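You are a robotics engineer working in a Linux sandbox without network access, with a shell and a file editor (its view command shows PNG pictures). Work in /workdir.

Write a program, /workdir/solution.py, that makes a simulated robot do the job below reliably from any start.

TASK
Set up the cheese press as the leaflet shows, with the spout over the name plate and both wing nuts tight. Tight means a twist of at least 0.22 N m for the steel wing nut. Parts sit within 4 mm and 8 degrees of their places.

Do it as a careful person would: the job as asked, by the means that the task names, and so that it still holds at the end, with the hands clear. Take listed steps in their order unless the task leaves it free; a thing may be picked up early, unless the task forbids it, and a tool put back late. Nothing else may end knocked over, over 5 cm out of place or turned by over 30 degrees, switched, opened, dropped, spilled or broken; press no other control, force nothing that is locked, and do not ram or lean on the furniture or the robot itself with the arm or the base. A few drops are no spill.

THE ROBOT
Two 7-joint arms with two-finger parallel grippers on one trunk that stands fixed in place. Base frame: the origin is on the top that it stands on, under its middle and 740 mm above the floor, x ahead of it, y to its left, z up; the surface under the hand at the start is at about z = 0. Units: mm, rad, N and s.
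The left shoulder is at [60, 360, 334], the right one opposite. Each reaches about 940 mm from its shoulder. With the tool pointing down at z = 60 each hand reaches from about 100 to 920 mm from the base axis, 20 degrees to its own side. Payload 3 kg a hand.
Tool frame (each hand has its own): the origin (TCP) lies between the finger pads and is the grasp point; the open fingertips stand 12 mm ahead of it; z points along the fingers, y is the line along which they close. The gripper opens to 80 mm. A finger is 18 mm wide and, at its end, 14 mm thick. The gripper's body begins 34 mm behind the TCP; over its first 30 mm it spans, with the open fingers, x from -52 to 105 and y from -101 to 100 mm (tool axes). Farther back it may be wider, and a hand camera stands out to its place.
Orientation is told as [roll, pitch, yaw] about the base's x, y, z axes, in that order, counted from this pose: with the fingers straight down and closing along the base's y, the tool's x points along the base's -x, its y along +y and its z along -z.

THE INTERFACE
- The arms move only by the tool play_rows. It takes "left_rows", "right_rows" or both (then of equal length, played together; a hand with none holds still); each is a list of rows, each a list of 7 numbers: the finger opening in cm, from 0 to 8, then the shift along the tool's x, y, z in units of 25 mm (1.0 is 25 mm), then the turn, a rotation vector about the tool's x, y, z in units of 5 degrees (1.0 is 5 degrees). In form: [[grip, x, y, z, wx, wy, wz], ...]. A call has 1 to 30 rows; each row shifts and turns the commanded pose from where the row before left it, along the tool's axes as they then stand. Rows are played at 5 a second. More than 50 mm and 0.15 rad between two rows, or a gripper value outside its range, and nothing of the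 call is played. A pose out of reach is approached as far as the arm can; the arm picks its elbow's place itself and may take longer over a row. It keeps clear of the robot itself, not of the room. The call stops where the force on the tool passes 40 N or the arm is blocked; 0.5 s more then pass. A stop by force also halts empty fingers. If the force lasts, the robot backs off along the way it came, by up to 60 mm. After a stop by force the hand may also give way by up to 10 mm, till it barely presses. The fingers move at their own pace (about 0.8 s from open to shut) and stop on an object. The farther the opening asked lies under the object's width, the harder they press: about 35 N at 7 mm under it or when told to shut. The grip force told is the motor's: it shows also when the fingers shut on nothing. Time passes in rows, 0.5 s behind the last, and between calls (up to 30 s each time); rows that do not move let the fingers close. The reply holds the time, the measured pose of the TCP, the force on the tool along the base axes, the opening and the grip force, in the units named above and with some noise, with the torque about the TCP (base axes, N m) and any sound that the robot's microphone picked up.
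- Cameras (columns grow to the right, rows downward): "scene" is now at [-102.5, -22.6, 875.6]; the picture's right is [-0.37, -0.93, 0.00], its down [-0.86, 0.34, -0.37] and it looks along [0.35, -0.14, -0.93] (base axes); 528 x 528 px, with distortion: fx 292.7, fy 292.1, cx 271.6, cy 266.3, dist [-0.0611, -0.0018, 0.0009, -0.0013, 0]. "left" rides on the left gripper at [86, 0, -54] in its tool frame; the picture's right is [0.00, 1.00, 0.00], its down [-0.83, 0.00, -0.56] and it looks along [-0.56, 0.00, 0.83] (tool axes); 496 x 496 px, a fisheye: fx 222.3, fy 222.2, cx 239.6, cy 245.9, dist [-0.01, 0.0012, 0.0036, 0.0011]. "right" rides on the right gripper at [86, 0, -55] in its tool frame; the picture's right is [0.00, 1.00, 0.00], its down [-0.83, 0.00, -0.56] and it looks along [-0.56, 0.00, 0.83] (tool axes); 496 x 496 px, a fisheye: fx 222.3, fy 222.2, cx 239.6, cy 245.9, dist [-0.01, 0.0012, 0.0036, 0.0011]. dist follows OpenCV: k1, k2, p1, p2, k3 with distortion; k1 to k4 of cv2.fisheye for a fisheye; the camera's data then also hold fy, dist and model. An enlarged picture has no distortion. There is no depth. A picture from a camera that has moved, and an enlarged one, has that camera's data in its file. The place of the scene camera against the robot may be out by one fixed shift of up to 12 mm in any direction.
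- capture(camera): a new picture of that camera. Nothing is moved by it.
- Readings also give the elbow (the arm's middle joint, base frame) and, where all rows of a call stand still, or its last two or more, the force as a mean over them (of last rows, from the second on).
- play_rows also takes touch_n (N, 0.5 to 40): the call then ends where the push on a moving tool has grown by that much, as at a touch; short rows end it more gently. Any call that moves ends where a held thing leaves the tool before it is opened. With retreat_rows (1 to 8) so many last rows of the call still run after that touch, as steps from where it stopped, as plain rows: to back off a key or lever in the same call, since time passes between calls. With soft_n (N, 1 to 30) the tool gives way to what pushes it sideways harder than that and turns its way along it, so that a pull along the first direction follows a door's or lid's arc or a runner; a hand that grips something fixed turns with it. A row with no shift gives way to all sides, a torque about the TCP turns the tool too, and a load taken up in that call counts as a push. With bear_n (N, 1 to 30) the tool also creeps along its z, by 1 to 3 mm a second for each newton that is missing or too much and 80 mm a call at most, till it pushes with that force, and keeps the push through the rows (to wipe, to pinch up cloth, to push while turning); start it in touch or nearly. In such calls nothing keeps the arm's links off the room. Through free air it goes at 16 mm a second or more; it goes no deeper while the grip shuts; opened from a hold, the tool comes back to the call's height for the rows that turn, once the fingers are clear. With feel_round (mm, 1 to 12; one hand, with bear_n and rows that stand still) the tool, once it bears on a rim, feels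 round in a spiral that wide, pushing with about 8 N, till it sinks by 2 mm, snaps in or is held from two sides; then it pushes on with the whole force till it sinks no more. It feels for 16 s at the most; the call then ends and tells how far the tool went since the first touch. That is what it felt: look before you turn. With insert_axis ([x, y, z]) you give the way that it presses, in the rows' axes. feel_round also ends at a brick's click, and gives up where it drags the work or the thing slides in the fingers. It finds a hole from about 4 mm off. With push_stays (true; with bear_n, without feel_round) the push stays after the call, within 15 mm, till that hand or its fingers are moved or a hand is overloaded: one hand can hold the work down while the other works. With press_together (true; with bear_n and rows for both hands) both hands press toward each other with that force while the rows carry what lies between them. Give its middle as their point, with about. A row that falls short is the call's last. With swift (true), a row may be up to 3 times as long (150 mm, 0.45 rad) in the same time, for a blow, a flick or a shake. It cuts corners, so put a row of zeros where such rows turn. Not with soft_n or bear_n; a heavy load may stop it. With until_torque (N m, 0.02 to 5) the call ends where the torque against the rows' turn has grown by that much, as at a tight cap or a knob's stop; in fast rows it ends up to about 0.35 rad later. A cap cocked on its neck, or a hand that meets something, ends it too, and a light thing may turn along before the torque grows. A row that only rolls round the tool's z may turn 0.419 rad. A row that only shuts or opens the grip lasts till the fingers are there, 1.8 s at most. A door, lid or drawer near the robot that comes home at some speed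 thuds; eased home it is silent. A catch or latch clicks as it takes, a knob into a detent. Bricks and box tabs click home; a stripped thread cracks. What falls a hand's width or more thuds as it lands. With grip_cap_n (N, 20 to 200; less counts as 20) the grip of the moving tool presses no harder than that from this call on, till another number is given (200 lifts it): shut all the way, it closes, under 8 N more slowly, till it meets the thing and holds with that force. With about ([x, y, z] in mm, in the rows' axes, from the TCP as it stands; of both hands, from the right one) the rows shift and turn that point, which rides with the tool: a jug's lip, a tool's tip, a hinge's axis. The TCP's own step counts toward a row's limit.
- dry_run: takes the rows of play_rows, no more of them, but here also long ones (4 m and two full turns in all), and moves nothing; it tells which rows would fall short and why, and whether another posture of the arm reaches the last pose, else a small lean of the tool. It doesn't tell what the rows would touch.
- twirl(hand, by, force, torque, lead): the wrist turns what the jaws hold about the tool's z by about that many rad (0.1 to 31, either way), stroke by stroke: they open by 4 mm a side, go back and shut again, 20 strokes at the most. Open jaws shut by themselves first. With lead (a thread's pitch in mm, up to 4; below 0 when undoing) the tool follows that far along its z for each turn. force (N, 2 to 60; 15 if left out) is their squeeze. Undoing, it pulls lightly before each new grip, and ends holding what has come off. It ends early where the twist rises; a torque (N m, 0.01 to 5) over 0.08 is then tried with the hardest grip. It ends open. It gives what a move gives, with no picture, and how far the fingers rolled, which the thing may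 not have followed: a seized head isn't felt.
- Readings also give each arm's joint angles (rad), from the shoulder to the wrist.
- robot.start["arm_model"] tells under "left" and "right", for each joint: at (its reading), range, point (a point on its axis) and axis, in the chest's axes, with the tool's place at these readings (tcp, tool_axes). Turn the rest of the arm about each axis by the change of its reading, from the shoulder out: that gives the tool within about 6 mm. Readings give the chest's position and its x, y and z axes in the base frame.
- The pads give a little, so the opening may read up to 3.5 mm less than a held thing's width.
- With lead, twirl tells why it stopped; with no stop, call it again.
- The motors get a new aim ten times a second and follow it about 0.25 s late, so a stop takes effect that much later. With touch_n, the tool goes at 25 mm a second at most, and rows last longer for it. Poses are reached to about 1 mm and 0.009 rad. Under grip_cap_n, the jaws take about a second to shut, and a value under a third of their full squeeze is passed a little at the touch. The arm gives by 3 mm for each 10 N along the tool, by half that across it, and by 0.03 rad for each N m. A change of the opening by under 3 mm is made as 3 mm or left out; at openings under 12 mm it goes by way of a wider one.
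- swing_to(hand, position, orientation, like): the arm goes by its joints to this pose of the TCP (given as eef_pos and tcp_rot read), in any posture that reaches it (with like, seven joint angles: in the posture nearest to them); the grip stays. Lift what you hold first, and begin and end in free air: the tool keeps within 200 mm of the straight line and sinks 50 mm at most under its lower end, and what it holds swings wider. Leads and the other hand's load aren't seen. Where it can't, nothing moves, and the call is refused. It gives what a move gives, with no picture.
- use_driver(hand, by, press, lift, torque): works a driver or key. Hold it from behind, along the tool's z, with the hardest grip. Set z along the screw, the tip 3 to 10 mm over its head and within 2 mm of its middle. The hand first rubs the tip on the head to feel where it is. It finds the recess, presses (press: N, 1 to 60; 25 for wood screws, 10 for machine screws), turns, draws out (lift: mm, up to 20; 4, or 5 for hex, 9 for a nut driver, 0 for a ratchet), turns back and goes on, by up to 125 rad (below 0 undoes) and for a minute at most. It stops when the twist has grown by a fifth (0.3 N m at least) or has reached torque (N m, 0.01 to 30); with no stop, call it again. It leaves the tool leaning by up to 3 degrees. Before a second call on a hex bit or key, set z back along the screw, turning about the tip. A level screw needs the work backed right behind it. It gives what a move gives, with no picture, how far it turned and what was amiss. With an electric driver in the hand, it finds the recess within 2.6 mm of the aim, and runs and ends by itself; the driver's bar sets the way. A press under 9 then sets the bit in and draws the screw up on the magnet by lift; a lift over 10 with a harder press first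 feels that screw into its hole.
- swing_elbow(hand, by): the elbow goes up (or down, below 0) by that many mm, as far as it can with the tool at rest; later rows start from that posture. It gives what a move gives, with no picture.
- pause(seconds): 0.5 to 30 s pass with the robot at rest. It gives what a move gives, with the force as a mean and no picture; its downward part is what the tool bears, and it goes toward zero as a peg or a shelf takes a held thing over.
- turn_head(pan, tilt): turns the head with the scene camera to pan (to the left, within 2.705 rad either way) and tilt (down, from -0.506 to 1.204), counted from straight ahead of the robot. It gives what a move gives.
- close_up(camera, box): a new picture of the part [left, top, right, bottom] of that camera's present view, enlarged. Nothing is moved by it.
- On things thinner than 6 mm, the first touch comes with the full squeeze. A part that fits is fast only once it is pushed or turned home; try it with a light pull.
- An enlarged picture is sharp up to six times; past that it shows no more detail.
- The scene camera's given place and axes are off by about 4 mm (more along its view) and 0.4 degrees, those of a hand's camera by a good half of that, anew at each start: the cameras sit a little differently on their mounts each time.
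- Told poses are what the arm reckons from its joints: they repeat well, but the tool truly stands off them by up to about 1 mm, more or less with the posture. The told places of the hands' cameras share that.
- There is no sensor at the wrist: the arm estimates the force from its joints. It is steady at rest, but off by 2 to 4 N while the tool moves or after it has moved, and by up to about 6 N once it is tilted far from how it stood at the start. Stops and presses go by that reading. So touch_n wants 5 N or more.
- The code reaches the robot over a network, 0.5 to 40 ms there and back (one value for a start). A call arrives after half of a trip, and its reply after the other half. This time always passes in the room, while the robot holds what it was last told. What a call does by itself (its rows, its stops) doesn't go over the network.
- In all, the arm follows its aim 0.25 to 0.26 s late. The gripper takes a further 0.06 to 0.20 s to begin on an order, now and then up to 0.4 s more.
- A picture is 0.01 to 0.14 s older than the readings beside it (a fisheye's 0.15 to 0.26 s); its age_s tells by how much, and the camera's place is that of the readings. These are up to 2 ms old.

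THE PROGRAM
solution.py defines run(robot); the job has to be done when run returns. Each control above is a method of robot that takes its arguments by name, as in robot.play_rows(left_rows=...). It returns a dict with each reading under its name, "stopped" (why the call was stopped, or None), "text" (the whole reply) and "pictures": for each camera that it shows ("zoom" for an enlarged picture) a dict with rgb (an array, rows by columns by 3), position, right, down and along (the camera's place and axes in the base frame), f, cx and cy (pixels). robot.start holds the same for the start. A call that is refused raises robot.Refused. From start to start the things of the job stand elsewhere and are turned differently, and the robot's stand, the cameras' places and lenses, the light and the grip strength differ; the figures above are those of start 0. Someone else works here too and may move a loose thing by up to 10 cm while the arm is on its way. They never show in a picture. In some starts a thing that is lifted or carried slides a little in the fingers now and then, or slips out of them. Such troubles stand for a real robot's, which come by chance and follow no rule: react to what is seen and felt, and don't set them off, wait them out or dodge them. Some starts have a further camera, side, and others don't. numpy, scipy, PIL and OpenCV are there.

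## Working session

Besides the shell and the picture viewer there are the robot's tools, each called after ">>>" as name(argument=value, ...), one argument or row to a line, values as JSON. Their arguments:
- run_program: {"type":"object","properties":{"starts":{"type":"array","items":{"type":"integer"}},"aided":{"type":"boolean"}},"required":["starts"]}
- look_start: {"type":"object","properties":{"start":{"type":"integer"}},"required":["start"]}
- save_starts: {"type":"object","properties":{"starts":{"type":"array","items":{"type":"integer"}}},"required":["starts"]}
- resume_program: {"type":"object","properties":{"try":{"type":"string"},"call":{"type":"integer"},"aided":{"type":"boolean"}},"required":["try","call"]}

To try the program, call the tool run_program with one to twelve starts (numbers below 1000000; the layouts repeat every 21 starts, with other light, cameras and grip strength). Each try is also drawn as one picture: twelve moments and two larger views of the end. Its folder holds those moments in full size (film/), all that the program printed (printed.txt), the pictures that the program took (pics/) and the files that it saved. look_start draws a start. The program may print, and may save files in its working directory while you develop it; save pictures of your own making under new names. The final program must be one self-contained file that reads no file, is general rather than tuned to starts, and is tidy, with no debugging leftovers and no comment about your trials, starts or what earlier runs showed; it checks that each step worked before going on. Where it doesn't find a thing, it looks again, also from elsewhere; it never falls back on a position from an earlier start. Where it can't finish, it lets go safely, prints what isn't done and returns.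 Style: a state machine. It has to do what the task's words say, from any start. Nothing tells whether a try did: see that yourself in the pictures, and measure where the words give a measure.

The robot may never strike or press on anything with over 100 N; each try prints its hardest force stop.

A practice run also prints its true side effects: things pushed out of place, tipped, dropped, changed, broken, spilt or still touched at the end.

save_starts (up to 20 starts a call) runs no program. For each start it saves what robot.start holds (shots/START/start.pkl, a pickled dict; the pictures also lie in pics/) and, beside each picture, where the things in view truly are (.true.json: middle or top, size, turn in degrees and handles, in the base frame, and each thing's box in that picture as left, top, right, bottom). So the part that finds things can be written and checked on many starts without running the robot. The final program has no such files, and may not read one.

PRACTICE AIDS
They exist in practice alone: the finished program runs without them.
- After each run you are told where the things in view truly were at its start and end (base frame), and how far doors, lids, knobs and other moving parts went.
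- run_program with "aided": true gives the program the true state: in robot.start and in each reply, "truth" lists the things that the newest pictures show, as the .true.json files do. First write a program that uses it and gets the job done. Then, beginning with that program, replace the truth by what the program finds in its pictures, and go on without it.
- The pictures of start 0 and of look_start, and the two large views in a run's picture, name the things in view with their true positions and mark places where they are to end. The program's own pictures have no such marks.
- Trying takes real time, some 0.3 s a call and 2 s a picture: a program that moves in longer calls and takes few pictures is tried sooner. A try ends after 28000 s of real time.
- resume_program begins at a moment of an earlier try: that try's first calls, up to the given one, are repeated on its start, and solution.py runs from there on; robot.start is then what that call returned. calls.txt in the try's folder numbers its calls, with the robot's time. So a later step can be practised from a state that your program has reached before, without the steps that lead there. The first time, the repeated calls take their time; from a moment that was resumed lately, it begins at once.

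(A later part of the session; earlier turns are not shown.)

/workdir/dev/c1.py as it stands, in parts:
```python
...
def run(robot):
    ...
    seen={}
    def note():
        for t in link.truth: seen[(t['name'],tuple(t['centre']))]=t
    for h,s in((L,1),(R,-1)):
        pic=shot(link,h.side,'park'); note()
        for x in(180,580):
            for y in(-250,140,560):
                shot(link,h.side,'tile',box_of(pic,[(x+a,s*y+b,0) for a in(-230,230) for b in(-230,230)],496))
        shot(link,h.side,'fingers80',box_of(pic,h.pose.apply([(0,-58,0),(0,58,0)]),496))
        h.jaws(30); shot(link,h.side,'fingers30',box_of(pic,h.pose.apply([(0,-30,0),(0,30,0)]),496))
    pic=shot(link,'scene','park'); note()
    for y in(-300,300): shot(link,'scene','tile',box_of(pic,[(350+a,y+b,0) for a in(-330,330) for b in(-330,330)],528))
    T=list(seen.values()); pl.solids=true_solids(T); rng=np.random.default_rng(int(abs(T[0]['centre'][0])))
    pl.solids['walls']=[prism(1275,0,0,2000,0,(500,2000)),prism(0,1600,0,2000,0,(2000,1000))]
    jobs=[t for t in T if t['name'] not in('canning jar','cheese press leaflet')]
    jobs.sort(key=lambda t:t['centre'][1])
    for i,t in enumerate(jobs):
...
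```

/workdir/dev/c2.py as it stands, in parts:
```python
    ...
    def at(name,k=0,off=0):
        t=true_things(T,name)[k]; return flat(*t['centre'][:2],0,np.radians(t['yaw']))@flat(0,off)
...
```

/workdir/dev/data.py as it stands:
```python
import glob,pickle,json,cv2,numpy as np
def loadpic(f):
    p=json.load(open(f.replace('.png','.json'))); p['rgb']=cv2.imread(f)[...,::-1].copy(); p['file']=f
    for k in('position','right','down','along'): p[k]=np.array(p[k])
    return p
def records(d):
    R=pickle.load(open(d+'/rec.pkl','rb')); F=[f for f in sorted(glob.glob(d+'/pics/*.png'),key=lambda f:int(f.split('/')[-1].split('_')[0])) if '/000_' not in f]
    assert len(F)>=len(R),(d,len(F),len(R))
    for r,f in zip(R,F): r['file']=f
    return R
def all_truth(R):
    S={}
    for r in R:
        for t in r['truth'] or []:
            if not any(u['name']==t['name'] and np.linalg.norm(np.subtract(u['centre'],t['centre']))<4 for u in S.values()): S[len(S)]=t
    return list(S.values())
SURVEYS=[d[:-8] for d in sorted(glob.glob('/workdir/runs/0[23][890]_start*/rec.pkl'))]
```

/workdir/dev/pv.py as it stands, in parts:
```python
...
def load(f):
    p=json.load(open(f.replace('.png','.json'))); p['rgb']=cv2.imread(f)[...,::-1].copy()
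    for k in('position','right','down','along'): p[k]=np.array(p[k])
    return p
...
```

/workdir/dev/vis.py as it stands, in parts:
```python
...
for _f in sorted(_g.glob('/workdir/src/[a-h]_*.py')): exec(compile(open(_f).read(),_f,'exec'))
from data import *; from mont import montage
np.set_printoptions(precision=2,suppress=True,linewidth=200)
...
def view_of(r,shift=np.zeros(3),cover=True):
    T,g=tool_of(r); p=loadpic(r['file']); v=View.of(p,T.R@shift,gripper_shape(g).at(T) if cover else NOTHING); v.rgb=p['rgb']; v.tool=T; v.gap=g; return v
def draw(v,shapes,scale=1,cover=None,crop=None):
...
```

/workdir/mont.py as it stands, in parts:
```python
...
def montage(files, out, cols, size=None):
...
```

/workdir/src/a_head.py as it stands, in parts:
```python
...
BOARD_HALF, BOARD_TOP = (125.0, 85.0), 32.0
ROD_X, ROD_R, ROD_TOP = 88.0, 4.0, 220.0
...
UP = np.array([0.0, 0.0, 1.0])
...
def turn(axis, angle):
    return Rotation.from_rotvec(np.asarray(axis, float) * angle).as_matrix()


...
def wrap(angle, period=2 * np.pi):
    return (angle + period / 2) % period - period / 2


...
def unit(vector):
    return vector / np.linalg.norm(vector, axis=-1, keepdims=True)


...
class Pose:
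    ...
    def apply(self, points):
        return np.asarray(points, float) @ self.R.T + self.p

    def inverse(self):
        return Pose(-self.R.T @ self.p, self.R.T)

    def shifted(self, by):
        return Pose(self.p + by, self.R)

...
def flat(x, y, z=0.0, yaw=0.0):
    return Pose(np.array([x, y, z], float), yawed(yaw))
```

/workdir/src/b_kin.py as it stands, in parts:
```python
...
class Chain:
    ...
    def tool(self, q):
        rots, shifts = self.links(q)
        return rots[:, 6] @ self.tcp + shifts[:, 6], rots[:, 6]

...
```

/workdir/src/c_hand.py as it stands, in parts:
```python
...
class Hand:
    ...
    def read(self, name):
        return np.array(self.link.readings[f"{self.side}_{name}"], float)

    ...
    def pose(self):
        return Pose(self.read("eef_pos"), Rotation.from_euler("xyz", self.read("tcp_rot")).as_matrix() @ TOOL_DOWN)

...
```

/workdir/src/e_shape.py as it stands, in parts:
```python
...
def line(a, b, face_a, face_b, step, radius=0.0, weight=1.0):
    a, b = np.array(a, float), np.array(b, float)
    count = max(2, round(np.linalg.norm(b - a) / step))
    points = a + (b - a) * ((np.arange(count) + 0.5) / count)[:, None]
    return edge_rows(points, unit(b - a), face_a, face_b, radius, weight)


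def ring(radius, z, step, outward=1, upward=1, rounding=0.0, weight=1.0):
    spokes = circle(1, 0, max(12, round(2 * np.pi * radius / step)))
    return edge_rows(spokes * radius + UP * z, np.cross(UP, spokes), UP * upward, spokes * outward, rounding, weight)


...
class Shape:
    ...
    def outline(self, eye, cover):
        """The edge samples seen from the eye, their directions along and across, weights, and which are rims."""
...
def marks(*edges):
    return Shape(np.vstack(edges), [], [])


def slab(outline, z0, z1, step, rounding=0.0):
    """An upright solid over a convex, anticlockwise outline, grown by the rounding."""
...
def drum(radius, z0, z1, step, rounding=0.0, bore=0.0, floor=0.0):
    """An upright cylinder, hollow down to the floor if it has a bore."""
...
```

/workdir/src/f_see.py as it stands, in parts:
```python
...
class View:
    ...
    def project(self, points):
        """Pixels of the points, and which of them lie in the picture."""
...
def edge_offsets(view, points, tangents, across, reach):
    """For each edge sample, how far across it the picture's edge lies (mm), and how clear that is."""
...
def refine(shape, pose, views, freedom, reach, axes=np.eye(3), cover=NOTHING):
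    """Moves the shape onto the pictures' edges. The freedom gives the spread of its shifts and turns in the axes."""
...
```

View /workdir/pics/m1.png

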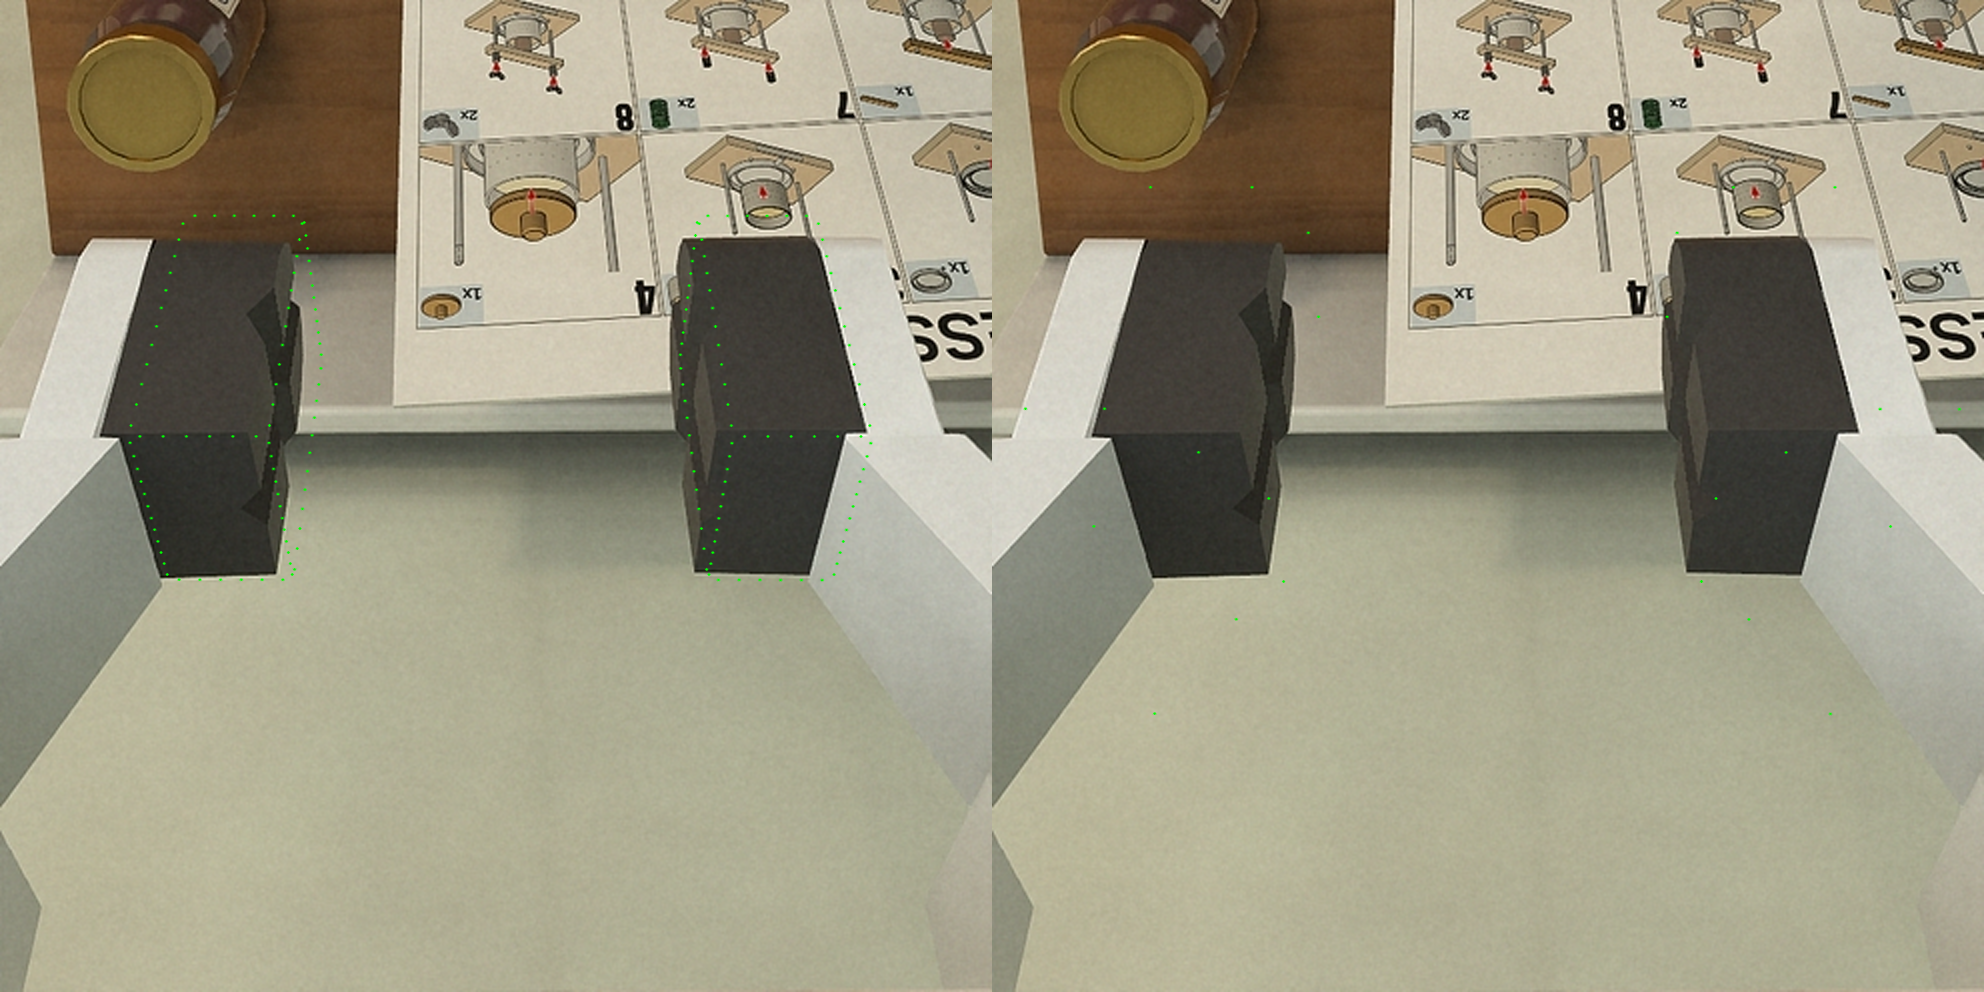

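```bash
cd /workdir && cat > dev/t2.py <<'E'
from vis import *
V=[view_of(r,cover=False) for d in SURVEYS[:16] for r in records(d) if r['tag']=='fingers80']
L=np.array([[(8.8,50.3,-5),(8.8,49.2,7)],[(7,49,-6),(-7.5,49,-6)],[(8.8,43,9.7),(8.8,48,9.7)],[(-8.8,42,-6),(-8.8,48,-6)]],float)
def shape(L):
    return marks(*[line(a*(1,s,1),b*(1,s,1),NONE,NONE,.6) for a,b in L for s in(1,-1)])
def cal(v,S):
    best=None
    for y in(-3,0,3):
      for z in(-3,0,3):
        f=refine(S,v.tool@flat(0,y,z),[v],np.array([4,4,4,0,0,0.]),2.5,v.tool.R)
        if best is None or f.match>best.match: best=f
    return best
for it in range(4):
    S=shape(L); F=[cal(v,S) for v in V]; sh=np.array([-v.tool.inverse().apply(f.pose.p) for v,f in zip(V,F)])
    print('match',np.array([f.match for f in F])); print(sh.mean(0),sh.std(0))
    for k in range(4):
        for e in range(2):
            a,b=L[k]; m=(a+b)/2; o=[]
            for v,f in zip(V,F):
                for s in(1,-1):
                    P,T,W,w,_=v.outline(marks(line(L[k,e]*(1,s,1),m*(1,s,1),NONE,NONE,.6)).at(f.pose)); d,c,g=edge_offsets(v,P,T,W,.9); o.append(np.median(d)*(W.mean(0)@v.tool.R)*(1,s,1))
            o=np.median(o,0); L[k,e]+=o*(1.3 if k<2 else 1)
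    L[2,:,:]=L[2]*[0,1,0]+L[2].mean(0)*[1,0,1]; L[3]=L[3]*[0,1,0]+L[3].mean(0)*[1,0,1]
    L-=sh.mean(0)*[1,0,1]
print(L.round(2).tolist()); print(sh.T)
montage([draw(v,[S.at(f.pose)],2)[250:650] for v,f in list(zip(V,F))[:4]],'pics/m1.png',2)
E
cd dev && time python t2.py; mv pics/m1.png ../pics/ 2>/dev/null; sed -i "s#^from data import#import os; os.chdir('/workdir')\nfrom data import#" vis.py
```

```text
match [0.91 0.9  0.93 0.9  0.91 0.93 0.92 0.92 0.63 0.91 0.93 0.91 0.91 0.9  0.9  0.93 0.89 0.91 0.92 0.92 0.92 0.9  0.91 0.9  0.88 0.93]
[ 0.83 -0.17 -0.99] [1.74 1.66 2.15]
match [0.96 0.98 0.98 0.96 0.95 0.98 0.98 0.96 0.97 0.98 0.98 0.96 0.98 0.93 0.96 0.97 0.95 0.98 0.97 0.97 0.96 0.95 0.98 0.97 0.92 0.98]
[ 0.32 -0.27 -0.08] [1.96 1.71 2.25]
match [0.96 0.99 0.99 0.97 0.95 0.99 0.98 0.98 0.97 0.98 0.98 0.96 0.98 0.93 0.97 0.98 0.95 0.99 0.98 0.98 0.97 0.96 0.98 0.98 0.92 0.98]
[ 0.04 -0.27  0.  ] [1.97 1.71 2.25]
match [0.96 0.99 0.99 0.97 0.96 0.99 0.98 0.97 0.98 0.98 0.98 0.96 0.98 0.92 0.97 0.98 0.95 0.99 0.98 0.98 0.97 0.96 0.98 0.98 0.93 0.98]
[ 0.01 -0.27  0.  ] [1.96 1.71 2.25]
[[[7.49, 50.13, -3.95], [7.99, 49.77, 8.1]], [[5.8, 48.97, -4.91], [-8.7, 48.96, -4.9]], [[7.46, 43.0, 10.59], [7.46, 48.0, 10.59]], [[-9.96, 42.0, -4.86], [-9.96, 48.0, -4.86]]]
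[[-1.87  0.68 -0.68  3.41 -0.21 -2.6   0.39  3.14  4.39 -0.89  1.8  -2.26 -0.19  1.53 -3.71 -0.86  0.26  0.13 -1.27  1.52  1.37 -2.31  1.4   1.   -2.13 -1.84]
 [-2.59  0.63  0.01  0.57 -0.63  2.33 -2.32  2.45 -2.56  0.93  0.48  1.22  1.84  1.49  0.04 -2.48 -1.29  3.24 -0.85 -2.55 -0.89  0.44 -1.98 -1.89 -0.86 -1.88]
 [ 4.59 -2.17  1.18 -1.55  0.21  3.04 -0.25 -1.76 -3.74 -0.19 -1.04  1.35 -0.43  2.6  -0.45  0.64 -1.34 -0.2   2.51 -0.74 -4.32  1.   -1.58 -3.62  3.95  2.4 ]]
real	0m8.348s
user	0m8.267s
sys	0m0.232s
```

```bash
cd /workdir && cat > dev/shp.py <<'E'
from vis import *
PAD_LINES=np.array([[(8.7,50.1,-5),(9.2,49.8,7)],[(7,49,-6),(-7.5,49,-6)],[(8.7,43,9.5),(8.7,48,9.5)],[(-8.75,42,-6),(-8.75,48,-6)]],float)
PADS=marks(*[line(a*(1,s,1),b*(1,s,1),NONE,NONE,.6) for a,b in PAD_LINES for s in(1,-1)])
def calibrate(v):
    F=[refine(PADS,v.tool@flat(0,y,z),[v],np.array([4,4,4,0,0,0.]),2.5,v.tool.R) for y in(-3,0,3) for z in(-3,0,3)]
    f=max(F,key=lambda f:f.match); return -v.tool.inverse().apply(f.pose.p)
import functools
def shifts(d):
    f=d+'/shift.pkl'
    if not os.path.exists(f):
        R=records(d); out={}
        for cam in('left','right'):
            r=[r for r in R if r['cam']==cam and r['tag']=='fingers80'] or [r for r in R if r['cam']==cam and r['tag']=='park']
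            out[cam]=calibrate(view_of(r[0],cover=False))
        pickle.dump(out,open(f,'wb'))
    return pickle.load(open(f,'rb'))
SIDEWAYS=Pose(NONE,turn((1,0,0),np.pi/2))
WING=[(7.3,11.5),(8.3,3),(15.3,4.7),(21,12.5),(21,20.5),(15.8,23),(11.5,20.5)]
wing=slab(WING,-1.5,1.5,3.1).at(SIDEWAYS)
ROD=drum(ROD_R,BOARD_TOP,ROD_TOP,8)
SH={'press base':box((-125,125),(-85,85),(0,32),6,3)+ROD.at(flat(88,0))+ROD.at(flat(-88,0)),
'drip tray':drum(66,0,20,5,bore=62.5,floor=4)+marks(ring(50,8,6),ring(47,8,6,-1))+drum(4.5,66,94,2.5).at(SIDEWAYS.shifted(UP*9)),
'curd hoop':drum(46,0,75,5,bore=43,floor=48)+marks(ring(43,48,6,-1)),
'follower disc':drum(41.5,0,12,4)+drum(11.5,12,35,3),
'pusher block':drum(21,0,52,2.5),
'press beam':box((-110,110),(-17,17),(0,22),4)+marks(ring(5,22,1.5,-1)).at(flat(88,0))+marks(ring(5,22,1.5,-1)).at(flat(-88,0)),
'press spring':drum(9,0,32,1.5,bore=4.7),
'steel wing nut':drum(8.5,0,11.5,2)+wing+wing.at(flat(0,0,0,np.pi))}
def true_pose(t):
    P=flat(*t['centre'][:2],t['foot_top_z'][0],np.radians(t['yaw']))
    if t['name']=='drip tray': P=P@flat(0,14)
    if t['name']=='steel wing nut': P=P@SIDEWAYS.shifted(np.array([0,11.5,8.5]))
    return P
def target(r,v,name):
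    ts=[t for t in r['truth'] if t['name']==name]
    return min(ts,key=lambda t:np.linalg.norm(v.project(np.array(t['centre']))[0]-248)) if ts else None
E
cat > dev/t3.py <<'E'
from shp import *
ims=[]
for name in SH:
    n=0
    for d in SURVEYS[int(sys.argv[1]):16]:
        for r in records(d):
            if r['tag']==name and r['zoom'] and n<1:
                v=view_of(r,shifts(d)[r['cam']]); t=target(r,v,name); P=true_pose(t)
                f=refine(SH[name],P,[v],ON_TABLE,2); print(name,f.pose.p-P.p,f.match,f.count); n+=1
                ims.append(draw(v,[SH[name].at(f.pose)],2,crop=660))
montage(ims[:6],'pics/m1.png',3); montage(ims[6:],'pics/m2.png',3)
E
python dev/t3.py 0
```

```text
press base [-1.14  0.33  0.  ] 0.9243559500664771 251.5
drip tray [0.82 0.24 0.  ] 0.7886068960245542 256.0
curd hoop [ 1.79 -1.22  0.  ] 0.5319080340482496 147.5
follower disc [-0.68 -1.72 -0.  ] 0.4674718952257537 126.0
pusher block [-0.92 -0.4   0.  ] 0.8001679670677434 106.0
press beam [-0.42 -2.72  0.  ] 0.8783015388484046 153.0
press spring [0.48 0.28 0.  ] 0.9205479539947076 104.0
steel wing nut [0.03 0.37 0.  ] 0.7788483599892185 75.0
```

View /workdir/pics/m1.png

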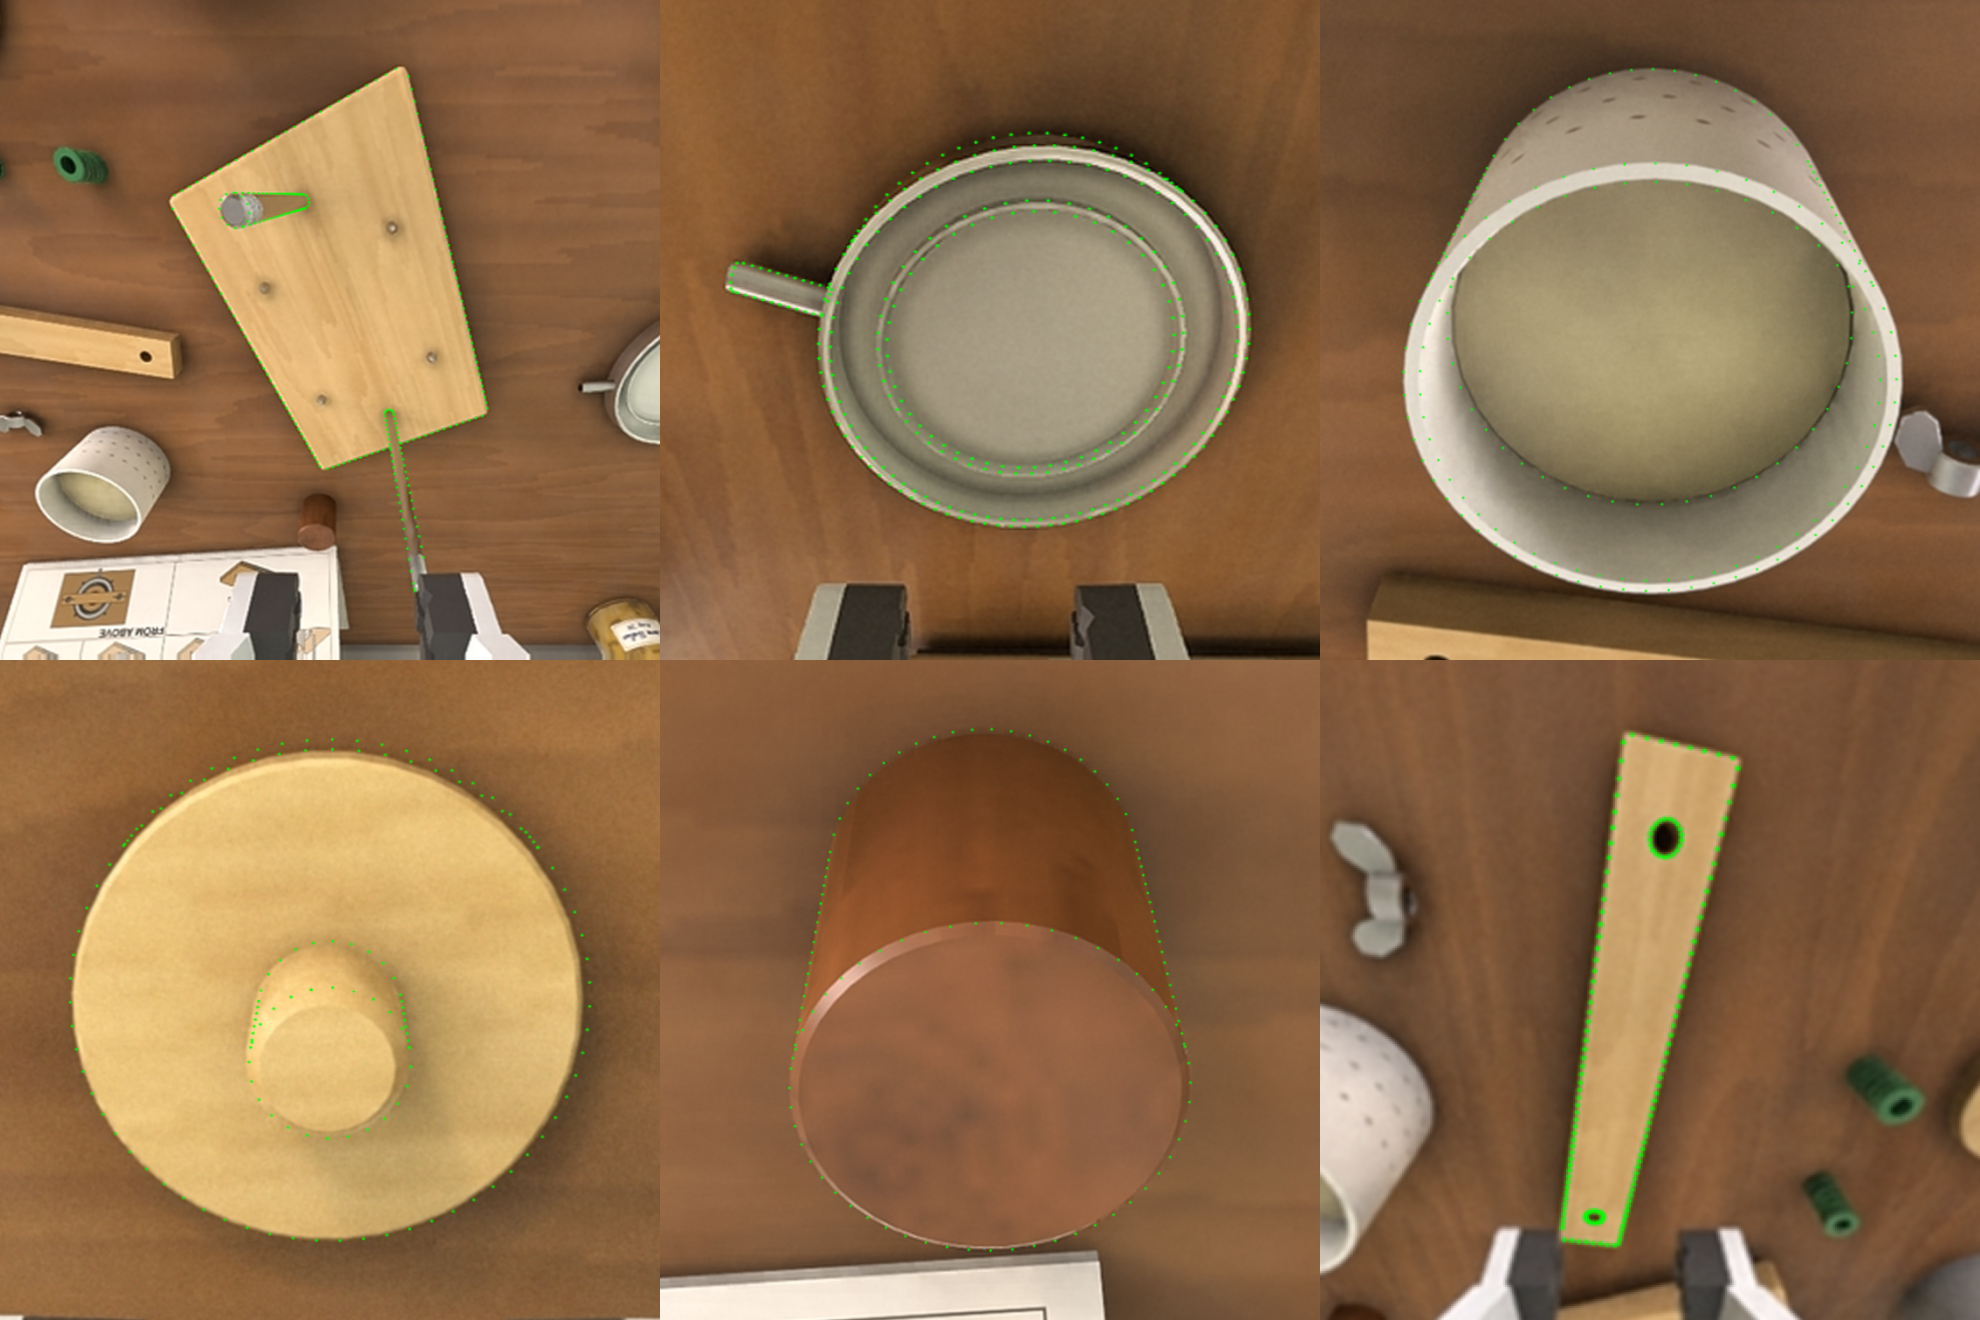

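View /workdir/pics/m2.png

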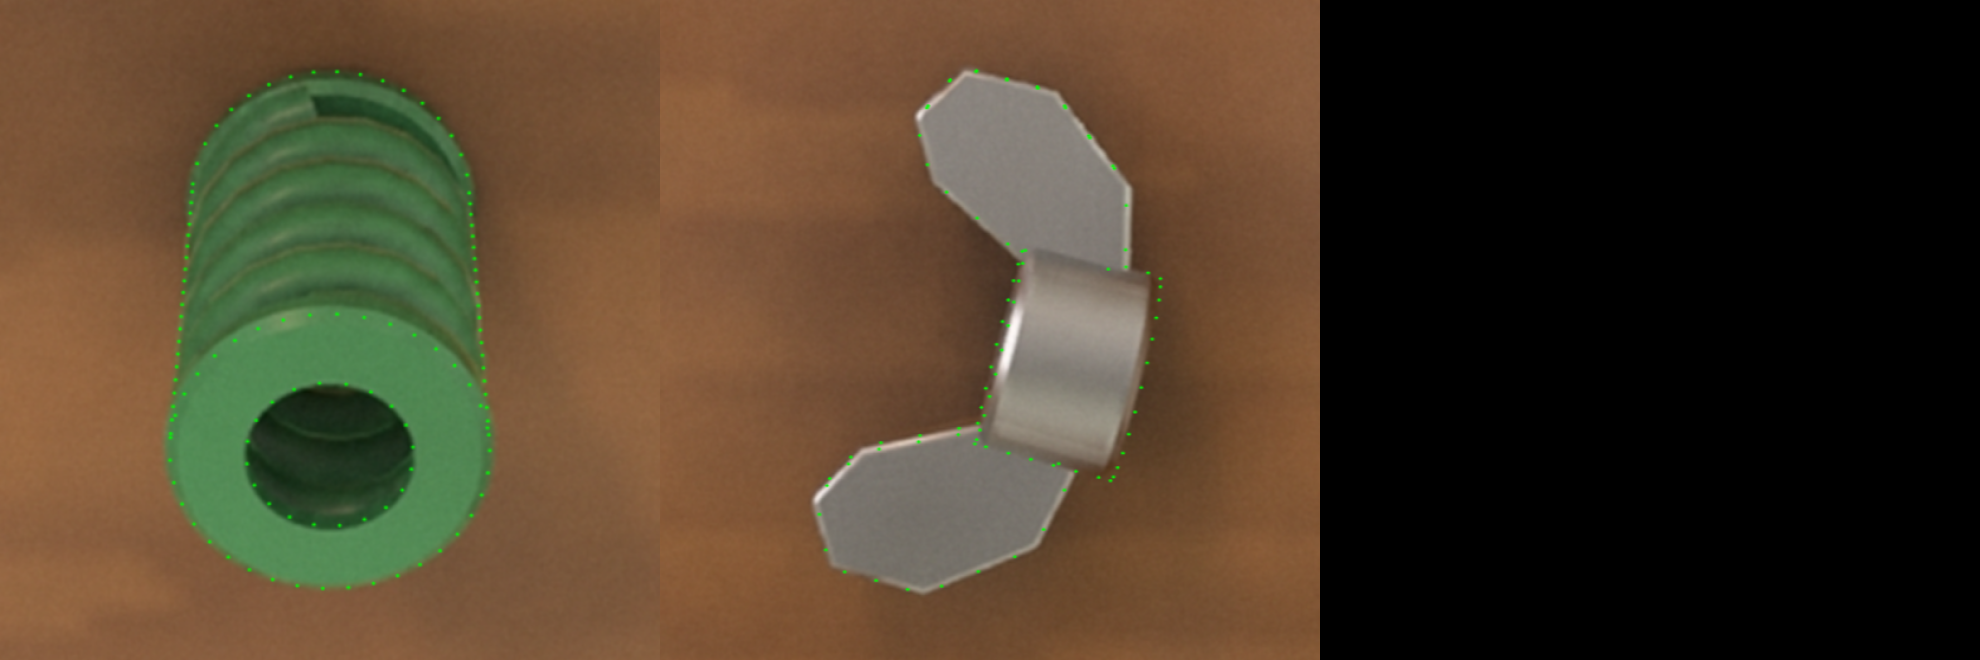

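```bash
cd /workdir && cat > dev/t4.py <<'E'
from shp import *
A=[];B=[];res={}
for d in SURVEYS[:16]:
    for r in records(d):
        name=r['tag']
        if name in SH and r['zoom']:
            v=view_of(r,shifts(d)[r['cam']]+np.array(eval(sys.argv[1]))); t=target(r,v,name)
            if not t: continue
            P=true_pose(t); f=refine(SH[name],P,[v],ON_TABLE,2.5); f=refine(SH[name],f.pose,[v],ON_TABLE+(0,0,20,0,0,0),2)
            c=SH[name].edges[:,:3].mean(0); e=(f.pose.apply(c)-P.apply(c))@v.tool.R; ray=unit((P.apply(c)-v.camera.p)@v.tool.R)
            e0=e-ray*(e@ray); res.setdefault(name,[]).append([*e,e@ray,*e0,f.match,np.degrees(wrap(f.pose.yaw-P.yaw))])
            if f.match>.5: A.append(np.eye(3)-np.outer(ray,ray)); B.append(e0)
for n,x in res.items(): print('%15s'%n,len(x),np.median(x,0),np.std(x,0))
print(np.linalg.lstsq(np.vstack(A),np.hstack(B))[0])
E
time python dev/t4.py "[0,0,0]"
```

```text
 steel wing nut 21 [-0.37  0.01  0.41  0.56 -0.67  0.05 -0.53  0.72  0.11] [1.99 1.08 2.71 3.23 0.74 1.1  0.57 0.09 1.61]
     press beam 10 [ 0.68 -0.4  -1.83 -1.53 -0.26 -0.38 -0.16  0.93  0.14] [1.65 1.37 1.28 1.6  1.18 1.37 0.63 0.02 0.32]
   press spring 22 [ 0.16 -0.62 -0.29 -0.29 -0.05 -0.61 -0.04  0.92  0.72] [1.69 1.   2.13 2.52 0.84 1.01 0.57 0.18 2.81]
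      curd hoop 11 [ 0.99 -0.23 -1.51 -1.98  0.05 -0.27  0.02  0.82  0.29] [1.11 0.89 0.73 1.   0.73 0.89 0.43 0.02 2.28]
   pusher block 12 [ 0.05 -0.59  0.79  0.59  0.35 -0.59  0.25  0.82 -0.61] [1.43 0.94 1.31 1.81 0.55 0.94 0.36 0.05 8.4 ]
     press base 13 [ 1.18 -0.77 -0.43 -0.82  0.96 -0.77  0.29  0.9  -0.23] [1.48 1.3  0.85 1.15 1.13 1.3  0.53 0.04 0.36]
  follower disc 9 [ 0.27 -0.9   0.56  0.24  0.12 -0.9   0.1   0.75 -1.58] [1.4  1.08 1.23 1.71 0.57 1.09 0.35 0.02 2.44]
      drip tray 10 [ 1.26 -0.42 -0.58 -1.12  0.47 -0.42  0.3   0.8  -0.09] [0.66 0.72 1.13 1.17 0.42 0.71 0.31 0.06 0.49]
[ 1.86 -0.55 -2.83]
real	0m6.336s
user	0m6.297s
sys	0m0.176s
```

```bash
cd /workdir && sed -i 's/^PAD_LINES=.*/PAD_LINES=np.array([[(7.5,50.1,-3.95),(8.0,49.75,8.1)],[(5.8,48.95,-4.9),(-8.7,48.95,-4.9)],[(7.45,43,10.6),(7.45,48,10.6)],[(-9.95,42,-4.85),(-9.95,48,-4.85)]])/' dev/shp.py && rm runs/*/shift.pkl && cat > dev/t5.py <<'E'
from shp import *
def tube(a,b,z): return drum(a,*z,2.5).at(SIDEWAYS)
M={'press base':(lambda p:box((-125,125),(-85,85),(0,32),6,p[0])+drum(p[1],32,220,8,p[2]).at(flat(88,0))+drum(p[1],32,220,8,p[2]).at(flat(-88,0)),[3,4,.5]),
'drip tray':(lambda p:drum(66,0,20,5,p[0],bore=p[1],floor=4)+marks(ring(p[2],p[4],6),ring(p[3],p[4],6,-1))+drum(p[5],66,94,2.5).at(SIDEWAYS.shifted(UP*p[6])),[1,62.5,50,47,8,4.5,9]),
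'curd hoop':(lambda p:drum(46,0,75,5,p[0],bore=p[1],floor=48)+marks(ring(p[2],p[3],6,-1)),[.5,43,43,48]),
'follower disc':(lambda p:drum(41.5,0,p[0],4,p[1])+drum(p[2],12,p[3],3,p[4]),[12,1.5,11.5,35,2]),
'pusher block':(lambda p:drum(21,0,52,2.5,p[0]),[1]),
'press beam':(lambda p:box((-110,110),(-17,17),(0,22),4,p[0])+marks(ring(p[1],22,1.5,-1)).at(flat(88,0))+marks(ring(p[1],22,1.5,-1)).at(flat(-88,0)),[.5,5]),
'press spring':(lambda p:drum(p[2],0,32,1.5,p[0],bore=p[1]),[.3,4.7,9]),
'steel wing nut':(lambda p:(lambda w:drum(p[0],p[1],p[2],2,p[3])+w+w.at(flat(0,0,0,np.pi)))(slab(WING,-p[4],p[4],3.1).at(SIDEWAYS)),[8.5,0,11.5,.8,1.5])}
for name in sys.argv[1:]:
    mk,p=M[name]; D=[]
    for d in SURVEYS[:16]:
        for r in records(d):
            if r['tag']==name and r['zoom'] and len(D)<11:
                v=view_of(r,shifts(d)[r['cam']]); t=target(r,v,name)
                if t: D.append((v,refine(mk(p),true_pose(t),[v],ON_TABLE,2.5).pose))
    def sc(p): S=mk(p); return np.mean([refine(S,P,[v],ON_TABLE+(0,0,.7,0,0,0),.9).match for v,P in D])
    p=np.array(p,float); best=sc(p); b0=best
    for st in(.8,.4,.2):
        for k in range(len(p)):
            for s in(st,-st):
                for _ in range(4):
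                    q=p.copy(); q[k]+=s
                    if q[k]<0: break
                    x=sc(q)
                    if x<=best+.0005: break
                    p,best=q,x
    print(name,p,b0,best,flush=True)
E
python dev/t4.py "[0,0,0]"; (python dev/t5.py 'press base' 'drip tray' 'pusher block' 'press beam' & python dev/t5.py 'curd hoop' 'follower disc' 'press spring' 'steel wing nut'; wait)
```

```text
 steel wing nut 21 [-1.55  0.31  1.48  2.01 -0.36  0.28 -0.27  0.73  0.11] [0.75 0.78 1.26 1.19 0.55 0.78 0.44 0.04 0.43]
     press beam 10 [-0.28 -0.28 -0.68 -0.28 -0.56 -0.29 -0.33  0.93  0.14] [1.22 0.61 0.84 0.75 1.12 0.61 0.6  0.02 0.31]
   press spring 22 [-0.89 -0.32  0.5   0.67 -0.32 -0.32 -0.24  0.92  0.64] [0.7  0.71 0.81 0.87 0.48 0.72 0.32 0.01 3.16]
      curd hoop 11 [ 0.07  0.05 -0.45 -0.38 -0.13  0.06 -0.1   0.82  0.72] [0.63 0.7  0.5  0.47 0.55 0.7  0.36 0.02 1.67]
   pusher block 12 [-1.18 -0.61  1.93  2.2   0.23 -0.6   0.15  0.82 -1.75] [0.51 0.47 0.82 0.79 0.42 0.47 0.27 0.04 4.37]
     press base 13 [-0.02 -0.75  0.68  0.35  0.12 -0.75  0.04  0.91 -0.22] [0.92 1.07 0.77 0.76 0.86 1.07 0.38 0.04 0.35]
  follower disc 9 [-0.85 -0.71  1.53  1.54  0.01 -0.71 -0.    0.74 -0.52] [0.56 0.6  0.67 0.64 0.53 0.61 0.35 0.02 1.57]
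      drip tray 10 [ 0.17 -0.4   0.42  0.31  0.12 -0.41  0.09  0.8  -0.  ] [0.67 0.59 0.99 1.   0.56 0.57 0.36 0.03 0.61]
[ 0.63 -0.29 -1.28]
curd hoop [ 0.1 43.2 44.6 48. ] 0.8120217243186573 0.8665631712320075
press base [2.2 4.  1.9] 0.8905704220475278 0.8935190344054135
follower disc [10.8  0.3 12.1 34.4  6.2] 0.7461972251033595 0.8429765526291577
press spring [0.1 4.7 9. ] 0.9239542346728971 0.9254458556861146
steel wing nut [ 8.1  0.8 11.1  0.   0.7] 0.7490439277617064 0.7906545101970175
drip tray [ 0.6 62.7 50.  48.2  9.6  4.7 10.6] 0.8027527366104128 0.8779301528870773
pusher block [1.2] 0.7960773976965608 0.7974677808653096
press beam [0.1 4.2] 0.9250547925995045 0.9509272954197157
```

```bash
cd /workdir && python - <<'E'
import re
s=open('dev/shp.py').read()
a=s.index('WING='); b=s.index('def true_pose')
s=s[:a]+'''WING=[(7.3,11.5),(8.3,3),(15.2,4.7),(20.8,12.5),(20.8,20.4),(15.7,22.9),(11.4,20.4)]
wing=slab(WING,-1.0,1.0,2.1).at(SIDEWAYS)
ROD=drum(ROD_R,BOARD_TOP,ROD_TOP,8,1)
HOLE=marks(ring(4.5,22,1.5,-1))
SH={'press base':box((-125,125),(-85,85),(0,32),6,2.2)+ROD.at(flat(88,0))+ROD.at(flat(-88,0)),
'drip tray':drum(66,0,20,5,.6,bore=62.7,floor=4)+marks(ring(50,9.5,6),ring(48,9.5,6,-1,weight=.5))+drum(4.7,66,94,2).at(SIDEWAYS.shifted(UP*10.5)),
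'curd hoop':drum(46,0,75,5,bore=43.2,floor=48),
'follower disc':drum(41.4,0,11,4,.5)+drum(11.7,11,35,3,3),
'pusher block':drum(20.8,0,52,2.5,1),
'press beam':box((-110,110),(-17,17),(0,22),4)+HOLE.at(flat(88,0))+HOLE.at(flat(-88,0)),
'press spring':drum(9,0,32,1.5,bore=4.7),
'steel wing nut':drum(8.3,0,11.5,2,1)+wing+wing.at(flat(0,0,0,np.pi))}
'''+s[b:]
open('dev/shp.py','w').write(s)
E
cat > dev/t6.py <<'E'
from shp import *
ims={}
HELD=np.array([4,1,4,.05,.1,.05])
for d in SURVEYS[16:]+sorted(glob.glob('runs/030*'))[:0]:
    for r in records(d):
        k,_,name=r['tag'].partition(' ')
        if k in('held','over') and not r['zoom']:
            v=view_of(r,shifts(d)[r['cam']]); t=min([t for t in r['truth'] if t['name']==name],key=lambda t:np.linalg.norm(t['centre']-v.tool.p))
            P=true_pose(t)
            if t['tilt']>20: continue
            P.p[2]=t['centre'][2]-t['size'][2]/2
            f=refine(SH[name],P,[v],HELD,3,v.tool.R)
            print(d[-7:],r['tag'][:12].ljust(12),r['cam'][0],v.tool.inverse().apply(f.pose.p),v.tool.inverse().apply(P.p),'tilt',np.degrees(f.pose.R[:2,2]@v.tool.R[:2,:2]),t['tilt'],'%.2f %d'%(f.match,f.count))
            if k=='over': ims[name]=draw(v,[SH[name].at(f.pose)],3,crop=640)
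montage(list(ims.values()),'pics/m1.png',3)
E
python dev/t6.py
```

```text
start35 held drip tr l [  2.81 -63.33  23.41] [  2.35 -62.75  23.18] tilt [ 0.14 -0.77] 1 0.73 182
start35 over drip tr l [  2.91 -63.35  23.56] [  2.7  -62.79  23.26] tilt [ 0.09 -0.65] 1 0.76 180
start35 held curd ho r [ 0.46 44.8  68.99] [ 0.41 44.57 69.41] tilt [-0.04 -0.06] 0 0.88 118
start35 over curd ho r [ 0.9  44.48 68.91] [ 0.11 43.74 70.01] tilt [0.29 0.14] 0 0.87 118
start35 held followe r [ 1.42  0.3  29.2 ] [ 1.24  0.57 30.6 ] tilt [-0.62 -0.32] 0 0.76 83
start35 over followe r [ 2.25  0.1  29.56] [ 1.25  0.06 30.1 ] tilt [-2.47 -0.08] 0 0.77 84
start35 held pusher  l [-0.7  -0.25 42.25] [-0.47  0.17 42.1 ] tilt [1.13 0.51] 0 0.90 98
start35 over pusher  l [-0.64 -0.43 42.57] [-0.33  0.65 41.7 ] tilt [1.25 0.46] 0 0.88 100
start35 held press b l [-5.66 -0.53 16.72] [-5.09 -0.1  16.43] tilt [-0.25 -0.06] 0 0.92 86
start35 over press b l [-5.49 -0.6  16.73] [-4.97 -0.21 15.94] tilt [-0.15 -0.06] 0 0.86 86
start35 held press s l [ 5.04 -0.56 29.46] [ 7.01  0.37 27.77] tilt [-1.08  0.14] 0 0.90 68
start35 over press s l [ 5.38 -0.64 29.28] [ 7.43  0.26 27.96] tilt [-0.53  0.25] 0 0.90 71
start35 held press s l [-2.46 -0.24 30.5 ] [-0.44  0.26 28.8 ] tilt [-1.21  0.33] 0 0.93 67
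start35 over press s l [-2.87 -0.71 30.53] [-0.57  0.19 29.2 ] tilt [-0.94  0.46] 0 0.92 67
start38 held drip tr l [  2.5  -63.11  23.56] [  2.02 -63.95  22.9 ] tilt [ 0.46 -0.27] 1 0.69 184
start38 over drip tr l [  2.35 -62.55  23.8 ] [  2.55 -62.99  24.02] tilt [ 0.79 -0.27] 1 0.80 184
start38 held curd ho r [ -0.59 -43.87  69.82] [  0.11 -44.29  69.58] tilt [ 0.03 -0.29] 0 0.80 112
start38 over curd ho r [ -0.91 -43.95  70.32] [  0.39 -44.11  70.68] tilt [ 0.43 -0.46] 1 0.90 110
start38 held followe l [-0.54  0.05 28.85] [-1.23  0.14 29.7 ] tilt [0.2  0.43] 0 0.71 90
start38 over followe l [-0.29 -0.01 28.59] [-0.27  0.1  29.7 ] tilt [ 0.41 -0.23] 0 0.72 82
start39 held drip tr l [  2.26 -63.1   22.82] [  0.76 -62.87  22.51] tilt [ 0.36 -0.62] 1 0.80 176
start45 held drip tr l [  1.92 -63.77  23.03] [  1.52 -63.14  22.8 ] tilt [ 0.18 -0.54] 1 0.83 184
start52 held drip tr r [-2.65 62.93 24.28] [-2.79 63.54 24.  ] tilt [-0.6   0.96] 1 0.79 182
start52 over drip tr r [-3.53 62.82 25.93] [-2.82 63.35 24.44] tilt [-1.11  0.71] 2 0.80 178
start52 held curd ho l [-0.09 44.54 70.15] [-0.39 43.79 70.1 ] tilt [ 0.48 -0.16] 0 0.90 120
start52 over curd ho l [-1.28 44.47 69.99] [-0.42 43.56 70.79] tilt [ 0.5  -0.29] 0 0.81 112
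start57 held drip tr l [ -0.44 -63.24  21.7 ] [ -0.14 -63.09  22.05] tilt [ 0.72 -0.32] 1 0.72 176
start57 over drip tr l [ -0.2  -64.43  22.28] [  0.19 -63.53  23.03] tilt [0.43 0.1 ] 1 0.71 180
start57 held curd ho l [ -1.05 -44.25  68.82] [  0.21 -44.44  70.06] tilt [ 0.27 -0.15] 0 0.87 119
start57 over curd ho l [ -1.14 -44.38  68.42] [  0.48 -44.55  69.4 ] tilt [0.61 0.03] 0 0.81 119
start57 held followe l [-0.59 -0.07 28.87] [ 0.31  0.06 30.5 ] tilt [ 0.5  -0.32] 0 0.72 87
start57 over followe l [-1.38 -0.2  28.82] [-0.11  0.16 30.5 ] tilt [1.1  0.25] 0 0.78 90
start57 held pusher  r [-12.11  -0.64  40.23] [-12.13  -0.07  39.9 ] tilt [0.64 0.29] 0 0.89 102
start57 over pusher  r [-11.94  -0.08  40.31] [-12.78   0.27  40.32] tilt [0.84 1.19] 0 0.81 100
start57 held press b r [-5.71 -0.18 16.17] [-6.01  0.26 15.62] tilt [-0.59 -0.32] 0 0.90 88
start57 over press b r [-6.21  0.63 16.76] [-6.06  0.07 15.82] tilt [-0.5   0.29] 0 0.74 90
start57 held press s r [-16.5    0.39  26.06] [-14.66   0.76  24.56] tilt [-1.05  0.24] 0 0.89 82
start57 over press s r [-16.18   0.95  26.21] [-13.97   0.86  24.4 ] tilt [-0.56 -0.28] 0 0.92 77
start57 held press s l [ 6.16 -0.73 26.98] [ 8.36 -0.73 27.04] tilt [0.31 0.52] 0 0.85 68
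start57 over press s l [ 6.45  0.23 27.02] [ 8.96 -0.67 27.48] tilt [ 0.94 -0.84] 1 0.92 64
```

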